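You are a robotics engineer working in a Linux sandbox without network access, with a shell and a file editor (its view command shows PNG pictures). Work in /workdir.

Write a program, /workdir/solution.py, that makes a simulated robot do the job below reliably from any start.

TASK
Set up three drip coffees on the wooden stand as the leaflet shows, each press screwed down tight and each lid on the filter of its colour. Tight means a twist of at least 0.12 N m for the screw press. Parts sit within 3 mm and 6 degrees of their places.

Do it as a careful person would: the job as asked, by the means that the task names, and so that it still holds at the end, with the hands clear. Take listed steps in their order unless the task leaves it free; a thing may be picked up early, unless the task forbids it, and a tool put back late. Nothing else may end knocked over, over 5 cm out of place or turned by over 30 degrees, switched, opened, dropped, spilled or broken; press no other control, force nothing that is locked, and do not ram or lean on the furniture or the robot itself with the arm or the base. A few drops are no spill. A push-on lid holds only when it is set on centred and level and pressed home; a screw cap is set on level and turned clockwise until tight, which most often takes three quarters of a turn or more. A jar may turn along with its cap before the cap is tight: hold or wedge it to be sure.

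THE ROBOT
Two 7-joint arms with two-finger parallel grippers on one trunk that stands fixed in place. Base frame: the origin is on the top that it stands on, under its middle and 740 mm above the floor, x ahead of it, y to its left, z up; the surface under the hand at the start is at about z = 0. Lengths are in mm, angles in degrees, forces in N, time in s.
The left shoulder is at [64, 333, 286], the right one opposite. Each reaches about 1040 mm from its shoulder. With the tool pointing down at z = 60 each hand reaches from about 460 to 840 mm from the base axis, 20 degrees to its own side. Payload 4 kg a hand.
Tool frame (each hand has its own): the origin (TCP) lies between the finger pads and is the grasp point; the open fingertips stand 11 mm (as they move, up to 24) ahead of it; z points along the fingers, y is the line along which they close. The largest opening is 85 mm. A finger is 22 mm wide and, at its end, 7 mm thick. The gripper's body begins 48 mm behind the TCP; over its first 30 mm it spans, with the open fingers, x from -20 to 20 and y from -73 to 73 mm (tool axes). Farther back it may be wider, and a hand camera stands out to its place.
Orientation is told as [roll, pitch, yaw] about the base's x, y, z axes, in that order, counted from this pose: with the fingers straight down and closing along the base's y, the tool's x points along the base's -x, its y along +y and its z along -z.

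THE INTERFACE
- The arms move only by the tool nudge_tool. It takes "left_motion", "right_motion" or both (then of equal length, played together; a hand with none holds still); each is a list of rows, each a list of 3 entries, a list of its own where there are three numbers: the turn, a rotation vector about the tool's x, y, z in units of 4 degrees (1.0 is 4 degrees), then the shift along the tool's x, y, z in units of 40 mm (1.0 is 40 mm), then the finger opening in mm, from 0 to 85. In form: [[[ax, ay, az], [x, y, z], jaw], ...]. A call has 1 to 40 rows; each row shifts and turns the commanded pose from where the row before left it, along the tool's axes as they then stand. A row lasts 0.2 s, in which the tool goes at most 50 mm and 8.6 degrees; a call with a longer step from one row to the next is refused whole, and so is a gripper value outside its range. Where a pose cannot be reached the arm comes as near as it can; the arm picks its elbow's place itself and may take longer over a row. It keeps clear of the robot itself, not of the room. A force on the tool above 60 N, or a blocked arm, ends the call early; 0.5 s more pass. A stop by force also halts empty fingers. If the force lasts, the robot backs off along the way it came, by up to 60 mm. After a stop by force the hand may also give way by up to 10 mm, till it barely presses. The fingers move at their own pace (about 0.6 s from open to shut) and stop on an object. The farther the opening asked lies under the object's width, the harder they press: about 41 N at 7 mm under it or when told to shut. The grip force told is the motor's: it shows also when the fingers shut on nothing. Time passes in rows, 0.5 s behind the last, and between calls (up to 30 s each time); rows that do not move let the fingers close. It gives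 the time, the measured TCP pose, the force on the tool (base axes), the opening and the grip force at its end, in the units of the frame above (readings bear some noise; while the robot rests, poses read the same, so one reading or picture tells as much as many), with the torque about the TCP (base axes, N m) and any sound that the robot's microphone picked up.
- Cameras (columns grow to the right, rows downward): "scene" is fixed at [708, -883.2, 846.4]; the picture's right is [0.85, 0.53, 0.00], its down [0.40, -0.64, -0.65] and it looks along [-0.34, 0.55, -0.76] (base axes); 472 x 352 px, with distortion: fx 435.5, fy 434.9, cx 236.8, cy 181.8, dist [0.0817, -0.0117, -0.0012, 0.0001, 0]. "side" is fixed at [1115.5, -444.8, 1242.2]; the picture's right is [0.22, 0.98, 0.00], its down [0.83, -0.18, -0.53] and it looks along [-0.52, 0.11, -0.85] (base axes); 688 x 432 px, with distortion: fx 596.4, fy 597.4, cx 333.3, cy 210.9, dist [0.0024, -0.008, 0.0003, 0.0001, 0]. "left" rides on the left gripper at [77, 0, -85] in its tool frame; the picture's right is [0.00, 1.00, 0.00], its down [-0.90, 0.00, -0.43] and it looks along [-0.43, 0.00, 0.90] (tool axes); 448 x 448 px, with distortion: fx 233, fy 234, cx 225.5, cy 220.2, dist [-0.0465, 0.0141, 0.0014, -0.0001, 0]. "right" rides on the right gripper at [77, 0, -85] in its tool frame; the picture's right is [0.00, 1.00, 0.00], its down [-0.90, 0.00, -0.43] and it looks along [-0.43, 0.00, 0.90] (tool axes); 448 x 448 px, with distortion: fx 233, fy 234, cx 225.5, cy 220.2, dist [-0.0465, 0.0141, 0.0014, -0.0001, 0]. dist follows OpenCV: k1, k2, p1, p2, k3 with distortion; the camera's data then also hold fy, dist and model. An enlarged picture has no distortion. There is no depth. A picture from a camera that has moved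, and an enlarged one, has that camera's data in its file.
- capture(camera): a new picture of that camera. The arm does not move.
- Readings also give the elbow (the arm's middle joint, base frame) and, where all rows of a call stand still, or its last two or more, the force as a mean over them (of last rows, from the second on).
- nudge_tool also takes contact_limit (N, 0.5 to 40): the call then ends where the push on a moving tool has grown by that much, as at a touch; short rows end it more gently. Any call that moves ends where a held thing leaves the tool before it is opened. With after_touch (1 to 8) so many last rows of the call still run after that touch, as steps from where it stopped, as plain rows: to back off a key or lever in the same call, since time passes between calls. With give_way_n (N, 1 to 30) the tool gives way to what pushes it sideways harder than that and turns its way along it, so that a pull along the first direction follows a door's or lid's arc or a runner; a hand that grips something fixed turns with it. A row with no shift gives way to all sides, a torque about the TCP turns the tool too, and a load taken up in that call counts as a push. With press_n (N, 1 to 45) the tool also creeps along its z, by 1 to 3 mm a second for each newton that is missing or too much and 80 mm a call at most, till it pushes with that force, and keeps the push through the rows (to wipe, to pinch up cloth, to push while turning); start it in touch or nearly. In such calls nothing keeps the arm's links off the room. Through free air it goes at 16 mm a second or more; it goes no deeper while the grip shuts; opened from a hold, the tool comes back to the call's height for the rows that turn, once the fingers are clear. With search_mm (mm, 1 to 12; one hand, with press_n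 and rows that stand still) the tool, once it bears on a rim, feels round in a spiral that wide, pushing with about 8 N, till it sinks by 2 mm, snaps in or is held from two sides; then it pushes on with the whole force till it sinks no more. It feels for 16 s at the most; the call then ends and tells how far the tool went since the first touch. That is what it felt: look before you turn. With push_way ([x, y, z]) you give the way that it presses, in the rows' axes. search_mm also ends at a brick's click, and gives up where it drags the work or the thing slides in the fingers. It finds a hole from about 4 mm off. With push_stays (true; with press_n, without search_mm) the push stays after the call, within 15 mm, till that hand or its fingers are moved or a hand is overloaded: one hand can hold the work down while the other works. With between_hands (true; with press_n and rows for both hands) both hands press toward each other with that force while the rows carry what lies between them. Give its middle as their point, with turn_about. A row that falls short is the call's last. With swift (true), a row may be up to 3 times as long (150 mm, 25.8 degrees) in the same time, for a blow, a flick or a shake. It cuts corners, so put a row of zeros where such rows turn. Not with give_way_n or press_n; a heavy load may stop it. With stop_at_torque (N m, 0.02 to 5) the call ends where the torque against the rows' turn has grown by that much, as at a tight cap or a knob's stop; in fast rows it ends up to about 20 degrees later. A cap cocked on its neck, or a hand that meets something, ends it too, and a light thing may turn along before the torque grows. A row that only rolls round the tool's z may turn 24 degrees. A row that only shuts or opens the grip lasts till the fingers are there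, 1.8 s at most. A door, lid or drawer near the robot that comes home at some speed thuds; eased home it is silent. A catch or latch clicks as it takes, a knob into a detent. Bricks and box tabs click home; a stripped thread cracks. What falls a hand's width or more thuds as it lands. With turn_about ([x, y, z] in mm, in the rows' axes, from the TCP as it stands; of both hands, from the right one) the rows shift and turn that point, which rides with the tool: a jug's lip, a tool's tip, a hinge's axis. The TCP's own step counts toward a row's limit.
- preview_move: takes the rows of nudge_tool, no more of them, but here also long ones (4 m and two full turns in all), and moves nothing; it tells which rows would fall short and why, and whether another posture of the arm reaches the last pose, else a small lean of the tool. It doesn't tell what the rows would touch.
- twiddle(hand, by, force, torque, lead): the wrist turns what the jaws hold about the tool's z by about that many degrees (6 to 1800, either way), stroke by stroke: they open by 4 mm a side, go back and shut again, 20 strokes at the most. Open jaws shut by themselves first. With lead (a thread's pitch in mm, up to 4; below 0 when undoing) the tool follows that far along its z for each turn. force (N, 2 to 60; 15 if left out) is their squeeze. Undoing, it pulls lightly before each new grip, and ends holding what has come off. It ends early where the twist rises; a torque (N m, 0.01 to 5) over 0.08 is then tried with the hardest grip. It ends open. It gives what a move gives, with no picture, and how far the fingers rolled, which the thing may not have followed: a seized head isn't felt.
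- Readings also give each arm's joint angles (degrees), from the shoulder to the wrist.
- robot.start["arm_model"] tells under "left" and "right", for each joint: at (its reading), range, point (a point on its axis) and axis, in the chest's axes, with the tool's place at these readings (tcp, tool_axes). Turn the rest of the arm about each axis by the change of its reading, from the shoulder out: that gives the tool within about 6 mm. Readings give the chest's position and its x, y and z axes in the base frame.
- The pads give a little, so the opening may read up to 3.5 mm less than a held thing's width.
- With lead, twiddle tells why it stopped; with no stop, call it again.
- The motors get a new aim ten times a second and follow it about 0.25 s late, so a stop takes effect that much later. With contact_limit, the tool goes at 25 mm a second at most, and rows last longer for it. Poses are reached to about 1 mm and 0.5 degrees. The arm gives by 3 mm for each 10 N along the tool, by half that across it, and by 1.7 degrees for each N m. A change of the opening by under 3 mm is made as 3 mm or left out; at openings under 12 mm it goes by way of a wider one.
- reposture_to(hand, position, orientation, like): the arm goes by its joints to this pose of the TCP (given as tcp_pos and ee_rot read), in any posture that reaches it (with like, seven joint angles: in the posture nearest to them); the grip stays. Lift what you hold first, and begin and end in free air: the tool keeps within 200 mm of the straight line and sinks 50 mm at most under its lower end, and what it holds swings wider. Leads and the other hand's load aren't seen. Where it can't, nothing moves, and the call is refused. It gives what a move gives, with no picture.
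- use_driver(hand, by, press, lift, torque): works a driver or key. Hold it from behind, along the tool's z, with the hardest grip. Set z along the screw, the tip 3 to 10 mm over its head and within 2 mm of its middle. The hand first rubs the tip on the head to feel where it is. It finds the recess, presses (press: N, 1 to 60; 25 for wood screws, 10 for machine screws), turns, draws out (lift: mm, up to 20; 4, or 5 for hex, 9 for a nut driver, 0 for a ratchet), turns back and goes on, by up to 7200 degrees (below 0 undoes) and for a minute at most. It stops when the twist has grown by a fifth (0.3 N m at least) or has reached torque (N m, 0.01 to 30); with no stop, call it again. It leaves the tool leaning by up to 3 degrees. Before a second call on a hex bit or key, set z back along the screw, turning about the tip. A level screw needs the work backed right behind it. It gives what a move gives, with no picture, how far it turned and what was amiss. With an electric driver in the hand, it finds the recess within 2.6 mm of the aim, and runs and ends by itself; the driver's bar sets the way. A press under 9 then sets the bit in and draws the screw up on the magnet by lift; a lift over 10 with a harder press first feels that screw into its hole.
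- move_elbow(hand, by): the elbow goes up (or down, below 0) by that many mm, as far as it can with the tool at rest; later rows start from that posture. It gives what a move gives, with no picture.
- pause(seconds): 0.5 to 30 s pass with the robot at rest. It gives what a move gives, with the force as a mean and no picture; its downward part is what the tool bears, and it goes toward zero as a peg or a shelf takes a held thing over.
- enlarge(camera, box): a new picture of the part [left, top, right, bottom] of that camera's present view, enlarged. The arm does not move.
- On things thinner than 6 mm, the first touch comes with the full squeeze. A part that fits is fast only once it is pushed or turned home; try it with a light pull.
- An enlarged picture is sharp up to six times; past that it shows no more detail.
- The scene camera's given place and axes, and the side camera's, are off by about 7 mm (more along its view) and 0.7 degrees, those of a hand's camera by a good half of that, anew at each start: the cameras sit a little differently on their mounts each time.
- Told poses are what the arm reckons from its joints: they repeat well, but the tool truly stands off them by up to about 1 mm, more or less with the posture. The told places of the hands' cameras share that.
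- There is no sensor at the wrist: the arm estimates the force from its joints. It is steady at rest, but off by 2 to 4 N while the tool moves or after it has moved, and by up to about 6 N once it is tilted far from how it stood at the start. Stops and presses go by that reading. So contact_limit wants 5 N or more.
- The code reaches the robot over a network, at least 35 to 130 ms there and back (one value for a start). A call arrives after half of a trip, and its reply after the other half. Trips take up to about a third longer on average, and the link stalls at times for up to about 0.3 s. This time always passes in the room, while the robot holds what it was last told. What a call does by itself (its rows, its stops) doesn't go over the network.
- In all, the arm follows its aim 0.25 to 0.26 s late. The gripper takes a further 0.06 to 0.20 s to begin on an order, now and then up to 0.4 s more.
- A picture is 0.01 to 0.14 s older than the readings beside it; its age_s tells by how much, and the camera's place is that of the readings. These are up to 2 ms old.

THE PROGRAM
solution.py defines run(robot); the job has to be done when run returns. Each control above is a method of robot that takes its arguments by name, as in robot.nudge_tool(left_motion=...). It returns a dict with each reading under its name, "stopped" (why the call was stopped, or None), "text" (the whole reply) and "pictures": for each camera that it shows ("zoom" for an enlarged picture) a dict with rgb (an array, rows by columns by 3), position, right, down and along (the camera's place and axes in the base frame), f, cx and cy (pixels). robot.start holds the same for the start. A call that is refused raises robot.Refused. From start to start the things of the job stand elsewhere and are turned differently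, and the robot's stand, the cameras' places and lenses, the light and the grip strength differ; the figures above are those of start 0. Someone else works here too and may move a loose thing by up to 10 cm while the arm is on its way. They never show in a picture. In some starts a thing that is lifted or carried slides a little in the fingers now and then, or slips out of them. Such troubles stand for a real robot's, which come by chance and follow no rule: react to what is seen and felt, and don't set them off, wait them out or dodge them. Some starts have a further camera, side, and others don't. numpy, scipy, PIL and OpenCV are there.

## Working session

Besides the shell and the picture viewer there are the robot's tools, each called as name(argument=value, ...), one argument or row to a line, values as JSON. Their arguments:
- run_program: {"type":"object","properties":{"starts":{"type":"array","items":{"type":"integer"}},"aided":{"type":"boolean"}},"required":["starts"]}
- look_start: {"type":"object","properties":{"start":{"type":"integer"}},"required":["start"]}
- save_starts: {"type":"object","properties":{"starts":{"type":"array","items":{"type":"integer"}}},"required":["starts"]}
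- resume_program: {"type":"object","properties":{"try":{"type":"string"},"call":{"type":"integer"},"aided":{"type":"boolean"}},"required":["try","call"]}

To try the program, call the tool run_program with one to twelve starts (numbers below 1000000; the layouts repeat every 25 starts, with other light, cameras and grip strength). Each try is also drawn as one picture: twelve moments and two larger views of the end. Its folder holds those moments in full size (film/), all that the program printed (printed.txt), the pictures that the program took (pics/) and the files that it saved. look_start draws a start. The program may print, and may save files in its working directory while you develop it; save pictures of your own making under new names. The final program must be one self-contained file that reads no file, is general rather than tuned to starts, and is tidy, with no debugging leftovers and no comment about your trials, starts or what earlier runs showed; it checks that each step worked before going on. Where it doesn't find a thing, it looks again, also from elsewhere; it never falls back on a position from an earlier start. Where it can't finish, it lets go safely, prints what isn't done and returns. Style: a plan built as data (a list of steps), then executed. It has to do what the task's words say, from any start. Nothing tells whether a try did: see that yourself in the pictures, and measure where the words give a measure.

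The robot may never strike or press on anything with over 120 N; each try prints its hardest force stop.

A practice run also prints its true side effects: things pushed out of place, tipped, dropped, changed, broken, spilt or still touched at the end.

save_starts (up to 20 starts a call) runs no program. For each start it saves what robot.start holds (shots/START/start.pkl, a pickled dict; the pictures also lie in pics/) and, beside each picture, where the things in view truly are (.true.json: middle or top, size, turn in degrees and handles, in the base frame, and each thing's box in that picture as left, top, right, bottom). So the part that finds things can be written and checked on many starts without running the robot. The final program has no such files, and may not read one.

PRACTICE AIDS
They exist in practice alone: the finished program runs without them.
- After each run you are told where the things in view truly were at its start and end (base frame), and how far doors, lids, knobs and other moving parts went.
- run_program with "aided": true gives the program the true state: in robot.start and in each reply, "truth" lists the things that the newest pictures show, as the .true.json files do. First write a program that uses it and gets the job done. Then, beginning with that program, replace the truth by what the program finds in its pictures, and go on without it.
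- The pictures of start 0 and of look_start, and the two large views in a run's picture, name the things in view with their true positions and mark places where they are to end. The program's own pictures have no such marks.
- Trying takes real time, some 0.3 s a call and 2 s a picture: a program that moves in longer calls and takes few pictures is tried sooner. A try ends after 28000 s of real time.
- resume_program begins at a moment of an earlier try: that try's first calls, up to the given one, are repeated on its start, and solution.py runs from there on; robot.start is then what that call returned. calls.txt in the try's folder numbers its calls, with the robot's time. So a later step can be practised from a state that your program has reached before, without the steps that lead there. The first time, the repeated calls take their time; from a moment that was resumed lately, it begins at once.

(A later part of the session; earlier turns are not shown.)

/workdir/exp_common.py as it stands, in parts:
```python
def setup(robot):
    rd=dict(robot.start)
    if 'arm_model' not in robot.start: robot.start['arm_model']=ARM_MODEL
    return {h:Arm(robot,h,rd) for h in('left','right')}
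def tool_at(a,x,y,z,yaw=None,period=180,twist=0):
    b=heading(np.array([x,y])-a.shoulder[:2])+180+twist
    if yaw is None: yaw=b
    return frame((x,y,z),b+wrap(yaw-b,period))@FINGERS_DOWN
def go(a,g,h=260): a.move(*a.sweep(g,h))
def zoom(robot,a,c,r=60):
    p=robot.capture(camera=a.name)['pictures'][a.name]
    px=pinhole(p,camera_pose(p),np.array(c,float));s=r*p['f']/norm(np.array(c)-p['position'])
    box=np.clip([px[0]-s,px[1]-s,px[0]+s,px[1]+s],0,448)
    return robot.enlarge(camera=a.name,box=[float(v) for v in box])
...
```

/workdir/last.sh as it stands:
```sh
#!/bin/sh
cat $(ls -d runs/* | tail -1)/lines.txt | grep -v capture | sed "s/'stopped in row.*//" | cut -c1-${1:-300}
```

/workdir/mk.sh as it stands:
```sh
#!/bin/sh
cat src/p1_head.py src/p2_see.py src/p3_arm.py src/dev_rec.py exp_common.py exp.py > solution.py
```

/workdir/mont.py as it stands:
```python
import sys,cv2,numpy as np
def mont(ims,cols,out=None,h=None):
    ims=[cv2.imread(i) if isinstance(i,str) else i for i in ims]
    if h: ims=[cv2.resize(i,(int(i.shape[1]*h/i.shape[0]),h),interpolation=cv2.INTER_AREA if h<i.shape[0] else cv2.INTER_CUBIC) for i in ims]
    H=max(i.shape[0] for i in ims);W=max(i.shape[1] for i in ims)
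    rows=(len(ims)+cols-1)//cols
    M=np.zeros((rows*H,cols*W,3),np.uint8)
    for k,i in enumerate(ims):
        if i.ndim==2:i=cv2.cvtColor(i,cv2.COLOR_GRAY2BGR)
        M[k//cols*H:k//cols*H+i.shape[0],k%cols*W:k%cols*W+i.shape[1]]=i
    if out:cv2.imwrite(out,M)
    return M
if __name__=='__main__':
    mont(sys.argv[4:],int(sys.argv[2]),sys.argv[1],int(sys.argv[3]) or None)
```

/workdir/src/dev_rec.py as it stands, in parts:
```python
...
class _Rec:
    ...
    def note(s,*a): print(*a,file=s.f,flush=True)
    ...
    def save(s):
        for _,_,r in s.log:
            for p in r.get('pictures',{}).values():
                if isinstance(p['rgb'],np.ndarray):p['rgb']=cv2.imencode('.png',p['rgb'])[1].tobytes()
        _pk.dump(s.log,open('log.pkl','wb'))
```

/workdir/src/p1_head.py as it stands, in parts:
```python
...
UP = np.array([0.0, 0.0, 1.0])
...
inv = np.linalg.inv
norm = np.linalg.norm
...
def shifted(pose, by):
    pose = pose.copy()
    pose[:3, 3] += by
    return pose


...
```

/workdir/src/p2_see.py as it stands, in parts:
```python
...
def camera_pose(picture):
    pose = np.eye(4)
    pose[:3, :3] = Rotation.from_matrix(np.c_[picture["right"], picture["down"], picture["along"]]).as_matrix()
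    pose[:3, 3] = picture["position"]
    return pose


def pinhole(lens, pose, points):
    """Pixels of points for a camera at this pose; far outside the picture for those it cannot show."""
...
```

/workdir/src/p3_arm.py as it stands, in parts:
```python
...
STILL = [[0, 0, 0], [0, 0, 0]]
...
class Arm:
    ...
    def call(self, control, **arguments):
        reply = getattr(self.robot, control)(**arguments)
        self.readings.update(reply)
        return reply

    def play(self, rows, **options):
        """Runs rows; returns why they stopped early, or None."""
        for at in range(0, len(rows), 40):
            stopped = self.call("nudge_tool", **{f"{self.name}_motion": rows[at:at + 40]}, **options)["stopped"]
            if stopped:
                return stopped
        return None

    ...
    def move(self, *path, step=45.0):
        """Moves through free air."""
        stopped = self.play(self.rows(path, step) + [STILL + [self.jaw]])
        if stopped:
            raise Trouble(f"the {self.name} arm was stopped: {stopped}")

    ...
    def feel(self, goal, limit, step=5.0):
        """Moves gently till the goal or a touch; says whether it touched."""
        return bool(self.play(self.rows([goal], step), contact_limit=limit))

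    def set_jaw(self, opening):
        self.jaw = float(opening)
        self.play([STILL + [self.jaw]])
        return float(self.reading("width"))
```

```bash
cd /workdir
tail -1 runs/017_start6/calls.txt; cat > exp.py <<'EOF'
def run(robot):
    robot=_Rec(robot)
    try:
        robot.start.update(robot.pause(seconds=0.5))
        A=setup(robot);a=A['right'];l=A['left'];a.jaw=0
        def tr():
            r=robot.capture(camera='right')
            robot.note('   ',[(t['name'][:8],t['centre'],t['yaw'],t['tilt']) for t in r['truth'] if norm(np.array(t['centre'][:2])-[372,-203])<20][1:])
        a.play([[[0,0,0],[0,0,-.42*44/40],0],STILL+[18],[[0,0,0],[0,0,-1],18]]);a.jaw=40
        g=tool_at(a,642,-519,46);go(a,shifted(g,40*UP));a.move(g);a.set_jaw(0);a.move(shifted(g,60*UP))
        S=(374.6,-201);g=tool_at(a,*S,46+143);go(a,shifted(g,40*UP));zoom(robot,a,(*S,150));a.move(shifted(g,14*UP))
        a.feel(shifted(g,-8*UP),6,step=2);tr()
        for N in (5,10,20,30):
            a.play([STILL+[0]]*6,press_n=N);tr()
        a.play([[[0,0,0],[0,0,-.42*30/40],0],STILL+[40],STILL+[40],[[0,0,0],[0,0,-1],40]]);a.jaw=40;tr();zoom(robot,a,(*S,150))
        a.move(g);a.set_jaw(0);a.move(shifted(g,4*UP));tr();a.move(g);a.set_jaw(40);a.move(shifted(g,80*UP));tr()
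        r=robot.capture(camera='scene');p=r['pictures']['scene'];px=pinhole(p,camera_pose(p),np.array([*S,100.]));robot.enlarge(camera='scene',box=[px[0]-40,px[1]-40,px[0]+40,px[1]+40])
    finally: robot.save()
EOF
./mk.sh
```

```text
242 416.7 s capture
```

resume_program(
  try="runs/017_start6",
  call=242,
  aided=true,
)

```text
start 6: the program ran to its end; ended at 455 s after 34 calls; force stops 0; side effects: none; picture: runs/018_start6/film.png
truly, at the start (base frame, mm): coffee stand middle [372.0, -203.0, 11.0], turned -47.0 degrees; milk glass middle [210.0, -217.0, 43.0], turned -174.0 degrees; red drip filter middle [130.0, -82.0, 30.0], turned 126.0 degrees; red filter lid middle [582.0, -217.0, 17.0], turned 43.0 degrees; milk glass middle [735.0, -299.0, 43.0], turned -95.0 degrees; gold drip filter middle [226.0, 105.0, 30.0], turned 23.0 degrees; gold filter lid middle [507.0, -464.0, 17.0], turned -163.0 degrees; milk glass middle [493.0, -14.0, 43.0], turned 45.0 degrees; teal drip filter middle [302.0, -308.0, 30.0], turned 49.0 degrees; teal filter lid middle [642.0, -519.0, 17.0], turned -98.0 degrees; screw press middle [379.0, -420.0, 23.0], turned 63.0 degrees; screw press middle [572.0, -376.0, 23.0], turned 137.0 degrees; screw press middle [431.0, -91.0, 23.0], turned -156.0 degrees; leaflet middle [631.0, 71.0, 133.0], turned -46.0 degrees
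truly, at the end (base frame, mm): coffee stand middle [372.0, -203.0, 11.0], turned -47.0 degrees; milk glass middle [210.0, -217.0, 43.0], turned -174.0 degrees; red drip filter middle [130.0, -82.0, 30.0], turned 126.0 degrees; red filter lid middle [582.0, -217.0, 17.0], turned 43.0 degrees; milk glass middle [735.0, -299.0, 43.0], turned -95.0 degrees; gold drip filter middle [226.0, 105.0, 30.0], turned 23.0 degrees; gold filter lid middle [507.0, -464.0, 17.0], turned -163.0 degrees; milk glass middle [373.0, -202.0, 53.0], turned -20.0 degrees; teal drip filter middle [373.0, -203.0, 119.0], turned 43.0 degrees; teal filter lid middle [376.0, -202.0, 164.0], turned -58.0 degrees; screw press middle [572.0, -376.0, 23.0], turned 137.0 degrees; screw press middle [431.0, -91.0, 23.0], turned -156.0 degrees; leaflet middle [631.0, 71.0, 133.0], turned -46.0 degrees
```

```bash
cd /workdir; ./last.sh 330 | tail -32;  python3 mont.py tmp/a.png 3 440 $(ls runs/018_start6/pics/*zoom*.png | tail -3)
```

```text
1 pause r 0 {'seconds': 0.5} t 417.8 [375.0, -200.0, 164.1] [-0.6, 0.4, 111.6] F [-2.0, 2.8, 44.2] T [-0.33, 0.43, 0.12] w 7.3 36.2 q7 -122 
2 nudge_t r 3  t 419.6 [371.4, -203.2, 205.2] [0.0, 0.2, 111.1] F [2.0, 2.1, -0.6] T [-0.29, 0.43, -0.06] w 17.9 0.1 q7 -116 
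3 nudge_t r 26  t 425.4 [642.5, -518.9, 84.7] [0.1, -0.1, 161.9] F [2.7, 1.2, 0.4] T [-0.1, 0.34, -0.01] w 40.0 0.0 q7 -30 
4 nudge_t r 2  t 426.4 [641.8, -518.7, 46.0] [0.1, -0.1, 161.9] F [2.3, 1.4, -0.4] T [-0.04, 0.37, -0.15] w 40.0 0.0 q7 -31 
5 nudge_t r 1  t 427.6 [641.7, -518.8, 46.2] [0.1, -0.1, 162.4] F [2.3, 1.4, 0.1] T [-0.01, 0.38, -0.16] w 15.6 35.8 q7 -31 
6 nudge_t r 3  t 428.8 [642.0, -519.1, 106.7] [-0.2, 0.2, 161.9] F [1.4, 1.6, 0.3] T [-0.13, 0.28, 0.04] w 15.6 36.0 q7 -29 
7 nudge_t r 26  t 434.6 [375.5, -199.9, 228.7] [-0.2, -0.1, -158.2] F [0.7, 1.8, -0.1] T [-0.2, 0.22, 0.03] w 15.6 36.0 q7 -41 
9 enlarge {'camera': 'right', 'box': [149, 143, 304, 298]} 
10 nudge_t r 2  t 435.8 [374.9, -201.1, 203.2] [0.2, -0.1, -157.7] F [0.8, 1.9, 1.0] T [-0.14, 0.09, 0.08] w 15.6 35.5 q7 -44 
11 nudge_t r 12 {'contact_limit': 6} t 438.0 [375.9, -200.9, 194.1] [0.2, -0.1, -157.7] F [2.1, 2.8, 0.4] T [-0.28, 0.35, -0.04] w 15.6 35.8 q7 -44 {'stopped': "stopped in row 8 (right hand): the force on the tool changed by as much as was asked; the commanded pose now lies on the row's line, as far along as the tool got", 
    [('milk gla', [373.0, -203.0, 53.0], -20.0, 0), ('teal dri', [373.0, -203.0, 119.0], 43.0, 0), ('teal fil', [377.0, -201.0, 165.0], -59.0, 4), ('screw pr', [373.0, -203.0, 133.0], 111.0, 0)]
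13 nudge_t r 6 {'press_n': 5} t 439.9 [375.2, -201.1, 193.5] [0.3, 0.1, -157.7] F [2.1, 2.7, 5.5] T [-0.24, 0.3, 0.02] w 15.6 35.0 q7 -44 
    [('milk gla', [373.0, -203.0, 53.0], -20.0, 0), ('teal dri', [373.0, -202.0, 119.0], 43.0, 0), ('teal fil', [377.0, -201.0, 165.0], -58.0, 4), ('screw pr', [373.0, -202.0, 133.0], 111.0, 0)]
15 nudge_t r 6 {'press_n': 10} t 441.8 [375.6, -201.3, 192.7] [0.1, 0.2, -157.7] F [0.2, 1.9, 10.8] T [-0.37, 0.29, 0.04] w 15.6 35.8 q7 -44 
    [('milk gla', [373.0, -203.0, 53.0], -20.0, 1), ('teal dri', [374.0, -202.0, 119.0], 43.0, 1), ('teal fil', [377.0, -201.0, 164.0], -58.0, 7), ('screw pr', [374.0, -202.0, 133.0], 111.0, 1)]
17 nudge_t r 6 {'press_n': 20} t 443.7 [375.9, -200.6, 191.9] [0.3, 0.4, -157.7] F [-0.3, 0.1, 19.9] T [-0.37, 0.33, 0.03] w 15.6 36.5 q7 -44 
    [('milk gla', [373.0, -202.0, 53.0], -20.0, 1), ('teal dri', [375.0, -202.0, 119.0], 43.0, 1), ('teal fil', [378.0, -201.0, 164.0], -58.0, 7), ('screw pr', [375.0, -202.0, 133.0], 111.0, 1)]
19 nudge_t r 6 {'press_n': 30} t 445.6 [376.5, -200.3, 191.6] [0.2, 0.7, -157.6] F [-1.5, -0.4, 29.5] T [-0.29, 0.17, 0.02] w 15.6 35.9 q7 -44 
    [('milk gla', [374.0, -202.0, 53.0], -20.0, 1), ('teal dri', [375.0, -201.0, 119.0], 43.0, 1), ('teal fil', [378.0, -200.0, 164.0], -58.0, 6), ('screw pr', [375.0, -201.0, 133.0], 111.0, 1)]
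21 nudge_t r 4  t 447.5 [374.9, -201.0, 232.4] [0.1, 0.3, -157.5] F [1.4, 2.9, 0.4] T [-0.31, 0.36, -0.01] w 40.3 0.1 q7 -40 
    [('milk gla', [373.0, -203.0, 53.0], -20.0, 0), ('teal dri', [374.0, -203.0, 119.0], 43.0, 0), ('teal fil', [376.0, -202.0, 164.0], -58.0, 8), ('screw pr', [374.0, -203.0, 133.0], 111.0, 0)]
24 enlarge {'camera': 'right', 'box': [148, 141, 301, 294]} 
25 nudge_t r 2  t 448.9 [374.4, -201.6, 188.3] [-0.3, -0.2, -157.5] F [1.3, 2.7, 0.3] T [-0.18, 0.28, 0.05] w 40.3 0.2 q7 -43 
26 nudge_t r 1  t 450.1 [375.5, -201.7, 192.0] [0.0, 0.0, -157.5] F [1.2, 1.8, 9.0] T [-0.32, 0.16, -0.03] w 15.6 35.8 q7 -43 
27 nudge_t r 2  t 451.1 [374.8, -200.9, 192.1] [0.1, 0.1, -158.0] F [1.6, 0.8, 7.1] T [-0.23, 0.23, 0.0] w 15.6 36.0 q7 -44 
    [('milk gla', [373.0, -202.0, 53.0], -20.0, 0), ('teal dri', [373.0, -202.0, 119.0], 43.0, 0), ('teal fil', [376.0, -201.0, 164.0], -58.0, 8), ('screw pr', [373.0, -202.0, 133.0], 111.0, 0)]
29 nudge_t r 2  t 452.2 [374.7, -200.4, 192.0] [0.0, 0.0, -157.7] F [1.4, 0.8, 13.3] T [-0.23, 0.14, 0.0] w 15.6 35.5 q7 -43 
30 nudge_t r 1  t 453.6 [374.7, -200.6, 192.1] [0.1, -0.1, -157.7] F [0.1, 1.5, -1.8] T [-0.07, 0.14, -0.05] w 40.3 0.0 q7 -43 
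31 nudge_t r 3  t 454.8 [373.5, -201.3, 263.3] [-0.4, 0.0, -157.6] F [2.5, 2.7, 0.3] T [-0.32, 0.5, -0.08] w 40.3 0.0 q7 -37 
    [('milk gla', [373.0, -202.0, 53.0], -20.0, 0), ('teal dri', [373.0, -203.0, 119.0], 43.0, 0), ('teal fil', [376.0, -202.0, 164.0], -58.0, 8), ('screw pr', [373.0, -203.0, 133.0], 111.0, 0)]
34 enlarge {'camera': 'scene', 'box': [192, 101, 272, 181]} 
```

View /workdir/tmp/a.png

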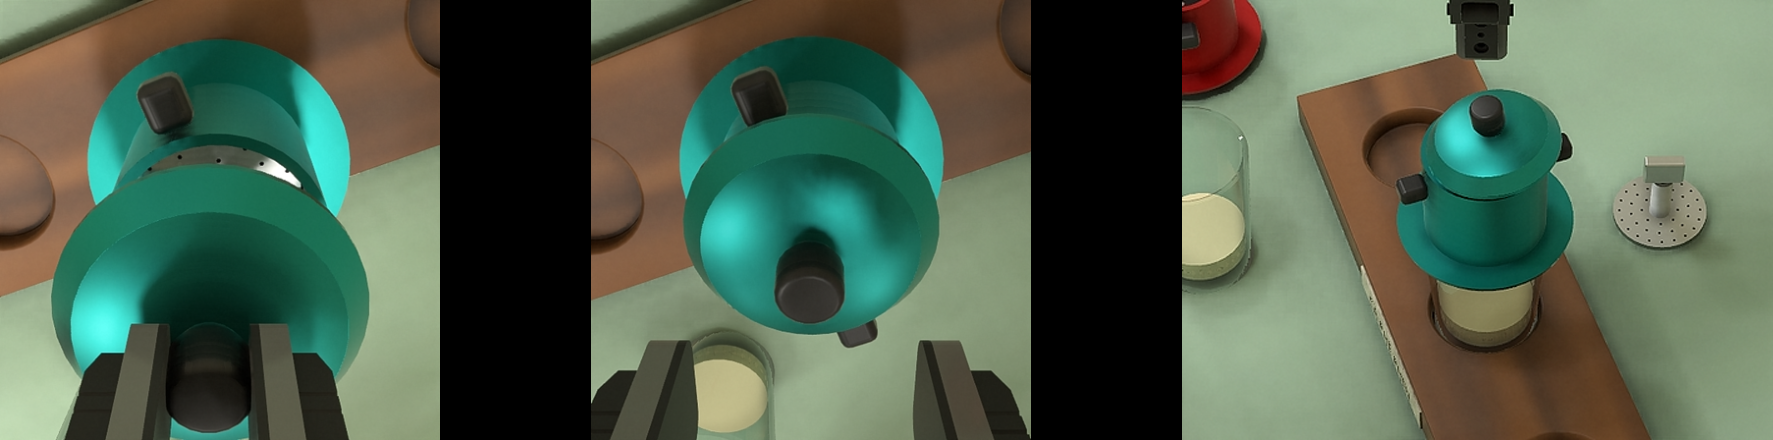

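```bash
cd /workdir; sed -i 's/S=(374.6,-201)/S=(372.6,-202.8)/; s/for N in (5,10,20,30)/for N in (5,12,20)/; s/-.42\*30/-.42*20/' exp.py; ./mk.sh
```

```text
(no output)
```

resume_program(
  try="runs/017_start6",
  call=242,
  aided=true,
)

```text
start 6: the program ran to its end; ended at 453 s after 32 calls; force stops 0; side effects: none; picture: runs/019_start6/film.png
truly, at the start (base frame, mm): coffee stand middle [372.0, -203.0, 11.0], turned -47.0 degrees; milk glass middle [210.0, -217.0, 43.0], turned -174.0 degrees; red drip filter middle [130.0, -82.0, 30.0], turned 126.0 degrees; red filter lid middle [582.0, -217.0, 17.0], turned 43.0 degrees; milk glass middle [735.0, -299.0, 43.0], turned -95.0 degrees; gold drip filter middle [226.0, 105.0, 30.0], turned 23.0 degrees; gold filter lid middle [507.0, -464.0, 17.0], turned -163.0 degrees; milk glass middle [493.0, -14.0, 43.0], turned 45.0 degrees; teal drip filter middle [302.0, -308.0, 30.0], turned 49.0 degrees; teal filter lid middle [642.0, -519.0, 17.0], turned -98.0 degrees; screw press middle [379.0, -420.0, 23.0], turned 63.0 degrees; screw press middle [572.0, -376.0, 23.0], turned 137.0 degrees; screw press middle [431.0, -91.0, 23.0], turned -156.0 degrees; leaflet middle [631.0, 71.0, 133.0], turned -46.0 degrees
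truly, at the end (base frame, mm): coffee stand middle [372.0, -203.0, 11.0], turned -47.0 degrees; milk glass middle [210.0, -217.0, 43.0], turned -174.0 degrees; red drip filter middle [130.0, -82.0, 30.0], turned 126.0 degrees; red filter lid middle [582.0, -217.0, 17.0], turned 43.0 degrees; milk glass middle [735.0, -299.0, 43.0], turned -95.0 degrees; gold drip filter middle [226.0, 105.0, 30.0], turned 23.0 degrees; gold filter lid middle [507.0, -464.0, 17.0], turned -163.0 degrees; milk glass middle [373.0, -203.0, 53.0], turned -20.0 degrees; teal drip filter middle [373.0, -203.0, 119.0], turned 43.0 degrees; teal filter lid middle [372.0, -203.0, 160.0], turned -59.0 degrees; screw press middle [572.0, -376.0, 23.0], turned 137.0 degrees; screw press middle [431.0, -91.0, 23.0], turned -156.0 degrees; leaflet middle [631.0, 71.0, 133.0], turned -46.0 degrees
```

```bash
cd /workdir; ./last.sh 230 | tail -22
```

```text
9 enlarge {'camera': 'right', 'box': [148, 141, 303, 296]} 
10 nudge_t r 2  t 435.8 [373.1, -202.8, 203.1] [0.0, 0.0, -158.0] F [1.0, 2.2, 0.8] T [-0.16, 0.12, 0.09] w 15.6 36.0 q7 -43 
11 nudge_t r 12 {'contact_limit': 6} t 438.5 [373.1, -202.5, 189.0] [0.0, 0.0, -158.0] F [2.2, 1.6, 1.2] T [-0.14, 0.31, 0.07] w 15.6 36.0 q7 -44 {'stopped': "stopped in row 10 (right hand): the force on the tool changed by as muc
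    [('milk gla', [372.0, -203.0, 53.0], -20.0, 0), ('teal dri', [372.0, -203.0, 119.0], 43.0, 0), ('teal fil', [373.0, -203.0, 160.0], -58.0, 0), ('screw pr', [372.0, -203.0, 133.0], 111.0, 0)]
13 nudge_t r 6 {'press_n': 5} t 440.4 [373.3, -202.3, 189.0] [0.0, 0.0, -158.0] F [1.8, 0.9, 6.6] T [-0.15, 0.39, 0.08] w 15.6 36.3 q7 -44 
    [('milk gla', [373.0, -203.0, 53.0], -20.0, 0), ('teal dri', [372.0, -203.0, 119.0], 43.0, 0), ('teal fil', [373.0, -203.0, 160.0], -59.0, 0), ('screw pr', [372.0, -203.0, 133.0], 111.0, 0)]
15 nudge_t r 6 {'press_n': 12} t 442.3 [373.5, -202.1, 189.0] [0.1, 0.0, -158.0] F [1.1, 0.3, 11.8] T [-0.16, 0.43, 0.08] w 15.6 36.1 q7 -44 
    [('milk gla', [373.0, -203.0, 53.0], -20.0, 0), ('teal dri', [372.0, -202.0, 119.0], 43.0, 0), ('teal fil', [374.0, -203.0, 160.0], -58.0, 0), ('screw pr', [373.0, -202.0, 133.0], 111.0, 0)]
17 nudge_t r 6 {'press_n': 20} t 444.2 [374.0, -201.4, 186.7] [0.2, 0.3, -158.0] F [-0.5, -0.5, 20.6] T [-0.18, 0.19, 0.03] w 15.6 35.6 q7 -44 
    [('milk gla', [373.0, -202.0, 53.0], -20.0, 0), ('teal dri', [373.0, -202.0, 119.0], 43.0, 0), ('teal fil', [374.0, -202.0, 160.0], -58.0, 0), ('screw pr', [373.0, -202.0, 133.0], 111.0, 0)]
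19 nudge_t r 4  t 446.1 [373.4, -203.0, 227.9] [-0.3, 0.4, -158.1] F [0.3, 1.6, -0.8] T [-0.07, 0.16, 0.0] w 40.3 0.1 q7 -40 
    [('milk gla', [373.0, -203.0, 53.0], -20.0, 0), ('teal dri', [373.0, -202.0, 119.0], 43.0, 0), ('teal fil', [373.0, -203.0, 160.0], -58.0, 0), ('screw pr', [373.0, -202.0, 133.0], 111.0, 0)]
22 enlarge {'camera': 'right', 'box': [148, 143, 304, 299]} 
23 nudge_t r 2  t 447.4 [371.9, -202.1, 188.6] [0.2, -0.3, -157.5] F [2.1, 2.2, 0.6] T [-0.22, 0.42, 0.1] w 40.3 0.1 q7 -43 
24 nudge_t r 1  t 448.6 [371.9, -202.2, 188.6] [0.2, -0.3, -157.5] F [2.1, 2.1, 0.5] T [-0.2, 0.41, 0.08] w 15.6 35.8 q7 -43 
25 nudge_t r 2  t 449.6 [373.5, -203.3, 193.2] [0.2, 0.2, -158.0] F [1.5, 2.1, 0.8] T [-0.21, 0.38, 0.07] w 15.6 35.7 q7 -43 
    [('milk gla', [373.0, -203.0, 53.0], -20.0, 0), ('teal dri', [373.0, -203.0, 119.0], 43.0, 0), ('teal fil', [374.0, -204.0, 164.0], -59.0, 0), ('screw pr', [373.0, -203.0, 133.0], 111.0, 0)]
27 nudge_t r 2  t 450.8 [372.1, -202.9, 188.8] [-0.4, -0.3, -158.0] F [1.4, 1.7, 0.7] T [-0.05, 0.33, 0.15] w 15.6 35.7 q7 -43 
28 nudge_t r 1  t 451.7 [372.1, -202.9, 188.8] [-0.4, -0.3, -158.0] F [1.3, 1.5, 0.7] T [-0.03, 0.33, 0.15] w 40.3 0.2 q7 -43 
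29 nudge_t r 3  t 452.9 [371.8, -202.5, 268.8] [0.2, 0.2, -157.5] F [0.4, 1.3, -1.0] T [-0.1, 0.22, -0.12] w 40.3 0.0 q7 -37 
    [('milk gla', [373.0, -203.0, 53.0], -20.0, 0), ('teal dri', [373.0, -203.0, 119.0], 43.0, 0), ('teal fil', [372.0, -203.0, 160.0], -59.0, 0), ('screw pr', [373.0, -203.0, 133.0], 111.0, 0)]
32 enlarge {'camera': 'scene', 'box': [191, 102, 271, 182]} 
```

```bash
cd /workdir
cat > exp.py <<'EOF'
def run(robot):
    robot=_Rec(robot)
    try:
        robot.start.update(robot.pause(seconds=0.5))
        A=setup(robot);a=A['right'];l=A['left'];a.jaw=0
        def tr():
            r=robot.capture(camera='right')
            robot.note('   ',[(t['name'][:8],t['centre'],t['yaw'],t['tilt']) for t in r['truth'] if norm(np.array(t['centre'][:2])-[372,-203])<20][1:])
        a.set_jaw(18);a.move(shifted(a.pose,30*UP));a.set_jaw(85);a.call('pause',seconds=3);tr();zoom(robot,a,(372,-203,140),50)
        a.move(shifted(a.pose,30*UP))
        for ax in (0,1,2):
            out=[];P=a.pose
            for k in range(14):
                v=[0,0,0];v[ax]=.2/40;a.play([[[0,0,0],v,85]]);out.append((inv(P)@a.pose)[:3,3].round(1).tolist())
            robot.note('milk',ax,out)
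        out=[];P=a.pose
        for k in range(10):
            a.play([[[0,0,0],[0,0,(2 if k<5 else -2)/40],85]]*2,contact_limit=7);out.append((inv(P)@a.pose)[:3,3].round(1).tolist())
        robot.note('milk',out)
        out=[]
        for k in range(8):
            a.play([[[0,0,0],[0,0,(20 if k%2 else -20)/40],85]]+[STILL+[85]]*3);out.append((inv(P)@a.pose)[:3,3].round(1).tolist())
        robot.note('milk',out)
    finally: robot.save()
EOF
./mk.sh
```

```text
(no output)
```

resume_program(
  try="runs/010_start6",
  call=54,
  aided=true,
)

```text
start 6: the program ran to its end; ended at 155 s after 69 calls; force stops 0; side effects: none; picture: runs/020_start6/film.png
truly, at the start (base frame, mm): coffee stand middle [372.0, -203.0, 11.0], turned -47.0 degrees; milk glass middle [210.0, -217.0, 43.0], turned -174.0 degrees; red drip filter middle [130.0, -82.0, 30.0], turned 126.0 degrees; red filter lid middle [582.0, -217.0, 17.0], turned 43.0 degrees; milk glass middle [735.0, -299.0, 43.0], turned -95.0 degrees; gold drip filter middle [226.0, 105.0, 30.0], turned 23.0 degrees; gold filter lid middle [507.0, -464.0, 17.0], turned -163.0 degrees; milk glass middle [493.0, -14.0, 43.0], turned 45.0 degrees; teal drip filter middle [302.0, -308.0, 30.0], turned 49.0 degrees; teal filter lid middle [642.0, -519.0, 17.0], turned -98.0 degrees; screw press middle [379.0, -420.0, 23.0], turned 63.0 degrees; screw press middle [572.0, -376.0, 23.0], turned 137.0 degrees; screw press middle [431.0, -91.0, 23.0], turned -156.0 degrees; leaflet middle [631.0, 71.0, 133.0], turned -46.0 degrees
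truly, at the end (base frame, mm): coffee stand middle [372.0, -203.0, 11.0], turned -47.0 degrees; milk glass middle [210.0, -217.0, 43.0], turned -174.0 degrees; red drip filter middle [130.0, -82.0, 30.0], turned 126.0 degrees; red filter lid middle [582.0, -217.0, 17.0], turned 43.0 degrees; milk glass middle [735.0, -299.0, 43.0], turned -95.0 degrees; gold drip filter middle [226.0, 105.0, 30.0], turned 23.0 degrees; gold filter lid middle [507.0, -464.0, 17.0], turned -163.0 degrees; milk glass middle [372.0, -203.0, 53.0], turned 32.0 degrees; teal drip filter middle [372.0, -204.0, 119.0], turned -46.0 degrees; teal filter lid middle [642.0, -519.0, 17.0], turned -98.0 degrees; screw press middle [372.0, -204.0, 139.0], turned 22.0 degrees; screw press middle [572.0, -376.0, 23.0], turned 137.0 degrees; screw press middle [431.0, -91.0, 23.0], turned -156.0 degrees; leaflet middle [631.0, 71.0, 133.0], turned -46.0 degrees
```

```bash
cd /workdir; ./last.sh 400 | grep milk; ./last.sh 100 | sed -n 9,22p; cp $(ls runs/020_start6/pics/*zoom*.png | tail -1) tmp/a.png
```

```text
    [('milk gla', [372.0, -203.0, 53.0], 32.0, 0), ('teal dri', [372.0, -204.0, 119.0], -46.0, 0), ('screw pr', [372.0, -204.0, 139.0], 22.0, 0)]
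milk 0 [[0.0, 0.0, 0.2], [0.5, 0.0, -0.5], [0.5, 0.0, -0.5], [0.5, 0.0, -0.5], [1.7, -0.0, -0.6], [1.7, -0.1, -0.5], [1.6, 0.0, -0.6], [1.7, -0.1, -0.6], [1.6, 0.0, -0.6], [2.6, 0.2, -0.5], [2.5, 0.3, -0.4], [2.5, 0.3, -0.4], [2.5, 0.3, -0.4], [2.5, 0.3, -0.4]]
milk 1 [[0.0, -0.1, -0.0], [0.0, 0.0, -0.0], [-0.1, 0.9, 0.1], [-0.0, 0.9, 0.1], [-0.0, 0.9, 0.1], [-0.0, 0.9, 0.1], [-0.0, 0.9, 0.1], [0.1, 2.0, -0.3], [0.1, 1.9, -0.3], [0.1, 1.9, -0.3], [0.1, 1.9, -0.3], [0.1, 1.9, -0.3], [0.1, 3.0, -0.0], [0.1, 2.9, -0.0]]
milk 2 [[0.0, 0.0, 0.0], [0.0, 0.0, 0.0], [-0.1, -0.0, 0.0], [-0.2, 0.0, 1.2], [-0.2, 0.0, 1.1], [-0.2, 0.0, 1.1], [-0.2, 0.0, 1.1], [-0.2, 0.0, 1.1], [-0.1, 0.1, 1.9], [0.1, 0.0, 1.6], [0.3, -0.1, 2.7], [0.3, -0.1, 2.6], [0.3, -0.1, 2.6], [0.3, -0.1, 2.6]]
milk [[-0.0, -0.1, 4.2], [0.1, 0.1, 8.2], [0.2, 0.2, 12.1], [0.1, 0.2, 16.1], [0.1, 0.4, 20.0], [-0.2, 0.6, 16.6], [0.5, 0.2, 11.9], [0.3, 0.1, 8.3], [0.0, 0.0, 4.4], [-0.3, -0.1, -0.1]]
milk [[-0.0, -0.1, -20.3], [-0.4, 0.2, -0.1], [-0.3, 0.1, -20.0], [0.2, 0.1, 0.5], [0.0, 0.3, -19.7], [-0.2, 0.5, 0.2], [0.2, 0.3, -19.8], [-0.2, 0.4, 0.1]]
10 nudge_t r 1  t 100.8 [372.0, -203.0, 231.4] [0.0, -0.2, -157.8] F [1.3, 1.4, 0.5] T [-0.17, 0.15,
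11 nudge_t r 1  t 101.6 [372.5, -202.8, 232.1] [0.0, -0.2, -157.8] F [1.1, 1.8, -0.5] T [-0.21, 0.16
12 nudge_t r 1  t 102.4 [372.5, -202.8, 232.1] [0.0, -0.2, -157.8] F [1.0, 1.9, -0.2] T [-0.22, 0.15
13 nudge_t r 1  t 103.2 [372.5, -202.8, 232.1] [0.0, -0.2, -157.8] F [1.0, 1.6, -0.4] T [-0.19, 0.14
14 nudge_t r 1  t 104.0 [373.6, -202.3, 232.2] [0.0, -0.2, -157.8] F [0.4, 1.6, -0.3] T [-0.17, 0.08
15 nudge_t r 1  t 104.8 [373.5, -202.3, 232.1] [0.0, -0.2, -157.8] F [0.2, 1.5, -0.3] T [-0.15, 0.05
16 nudge_t r 1  t 105.6 [373.5, -202.4, 232.2] [0.0, -0.2, -157.8] F [0.5, 1.4, -0.2] T [-0.14, 0.1,
17 nudge_t r 1  t 106.4 [373.5, -202.3, 232.2] [0.0, -0.2, -157.8] F [0.4, 1.6, -0.5] T [-0.16, 0.08
18 nudge_t r 1  t 107.3 [373.5, -202.4, 232.2] [0.0, -0.2, -157.8] F [0.3, 1.7, -0.4] T [-0.17, 0.07
19 nudge_t r 1  t 108.1 [374.5, -202.2, 232.1] [0.0, -0.2, -157.8] F [0.9, 2.0, 0.1] T [-0.19, 0.11,
20 nudge_t r 1  t 109.0 [374.4, -202.3, 232.0] [0.0, -0.2, -157.8] F [0.9, 2.1, 0.1] T [-0.21, 0.11,
21 nudge_t r 1  t 109.8 [374.4, -202.3, 232.0] [0.0, -0.2, -157.8] F [1.0, 2.0, 0.2] T [-0.2, 0.13, 
22 nudge_t r 1  t 110.6 [374.4, -202.3, 232.0] [0.0, -0.2, -157.8] F [0.7, 2.1, 0.1] T [-0.22, 0.09,
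23 nudge_t r 1  t 111.4 [374.4, -202.3, 232.0] [0.0, -0.2, -157.8] F [1.0, 2.0, 0.1] T [-0.19, 0.14,
```

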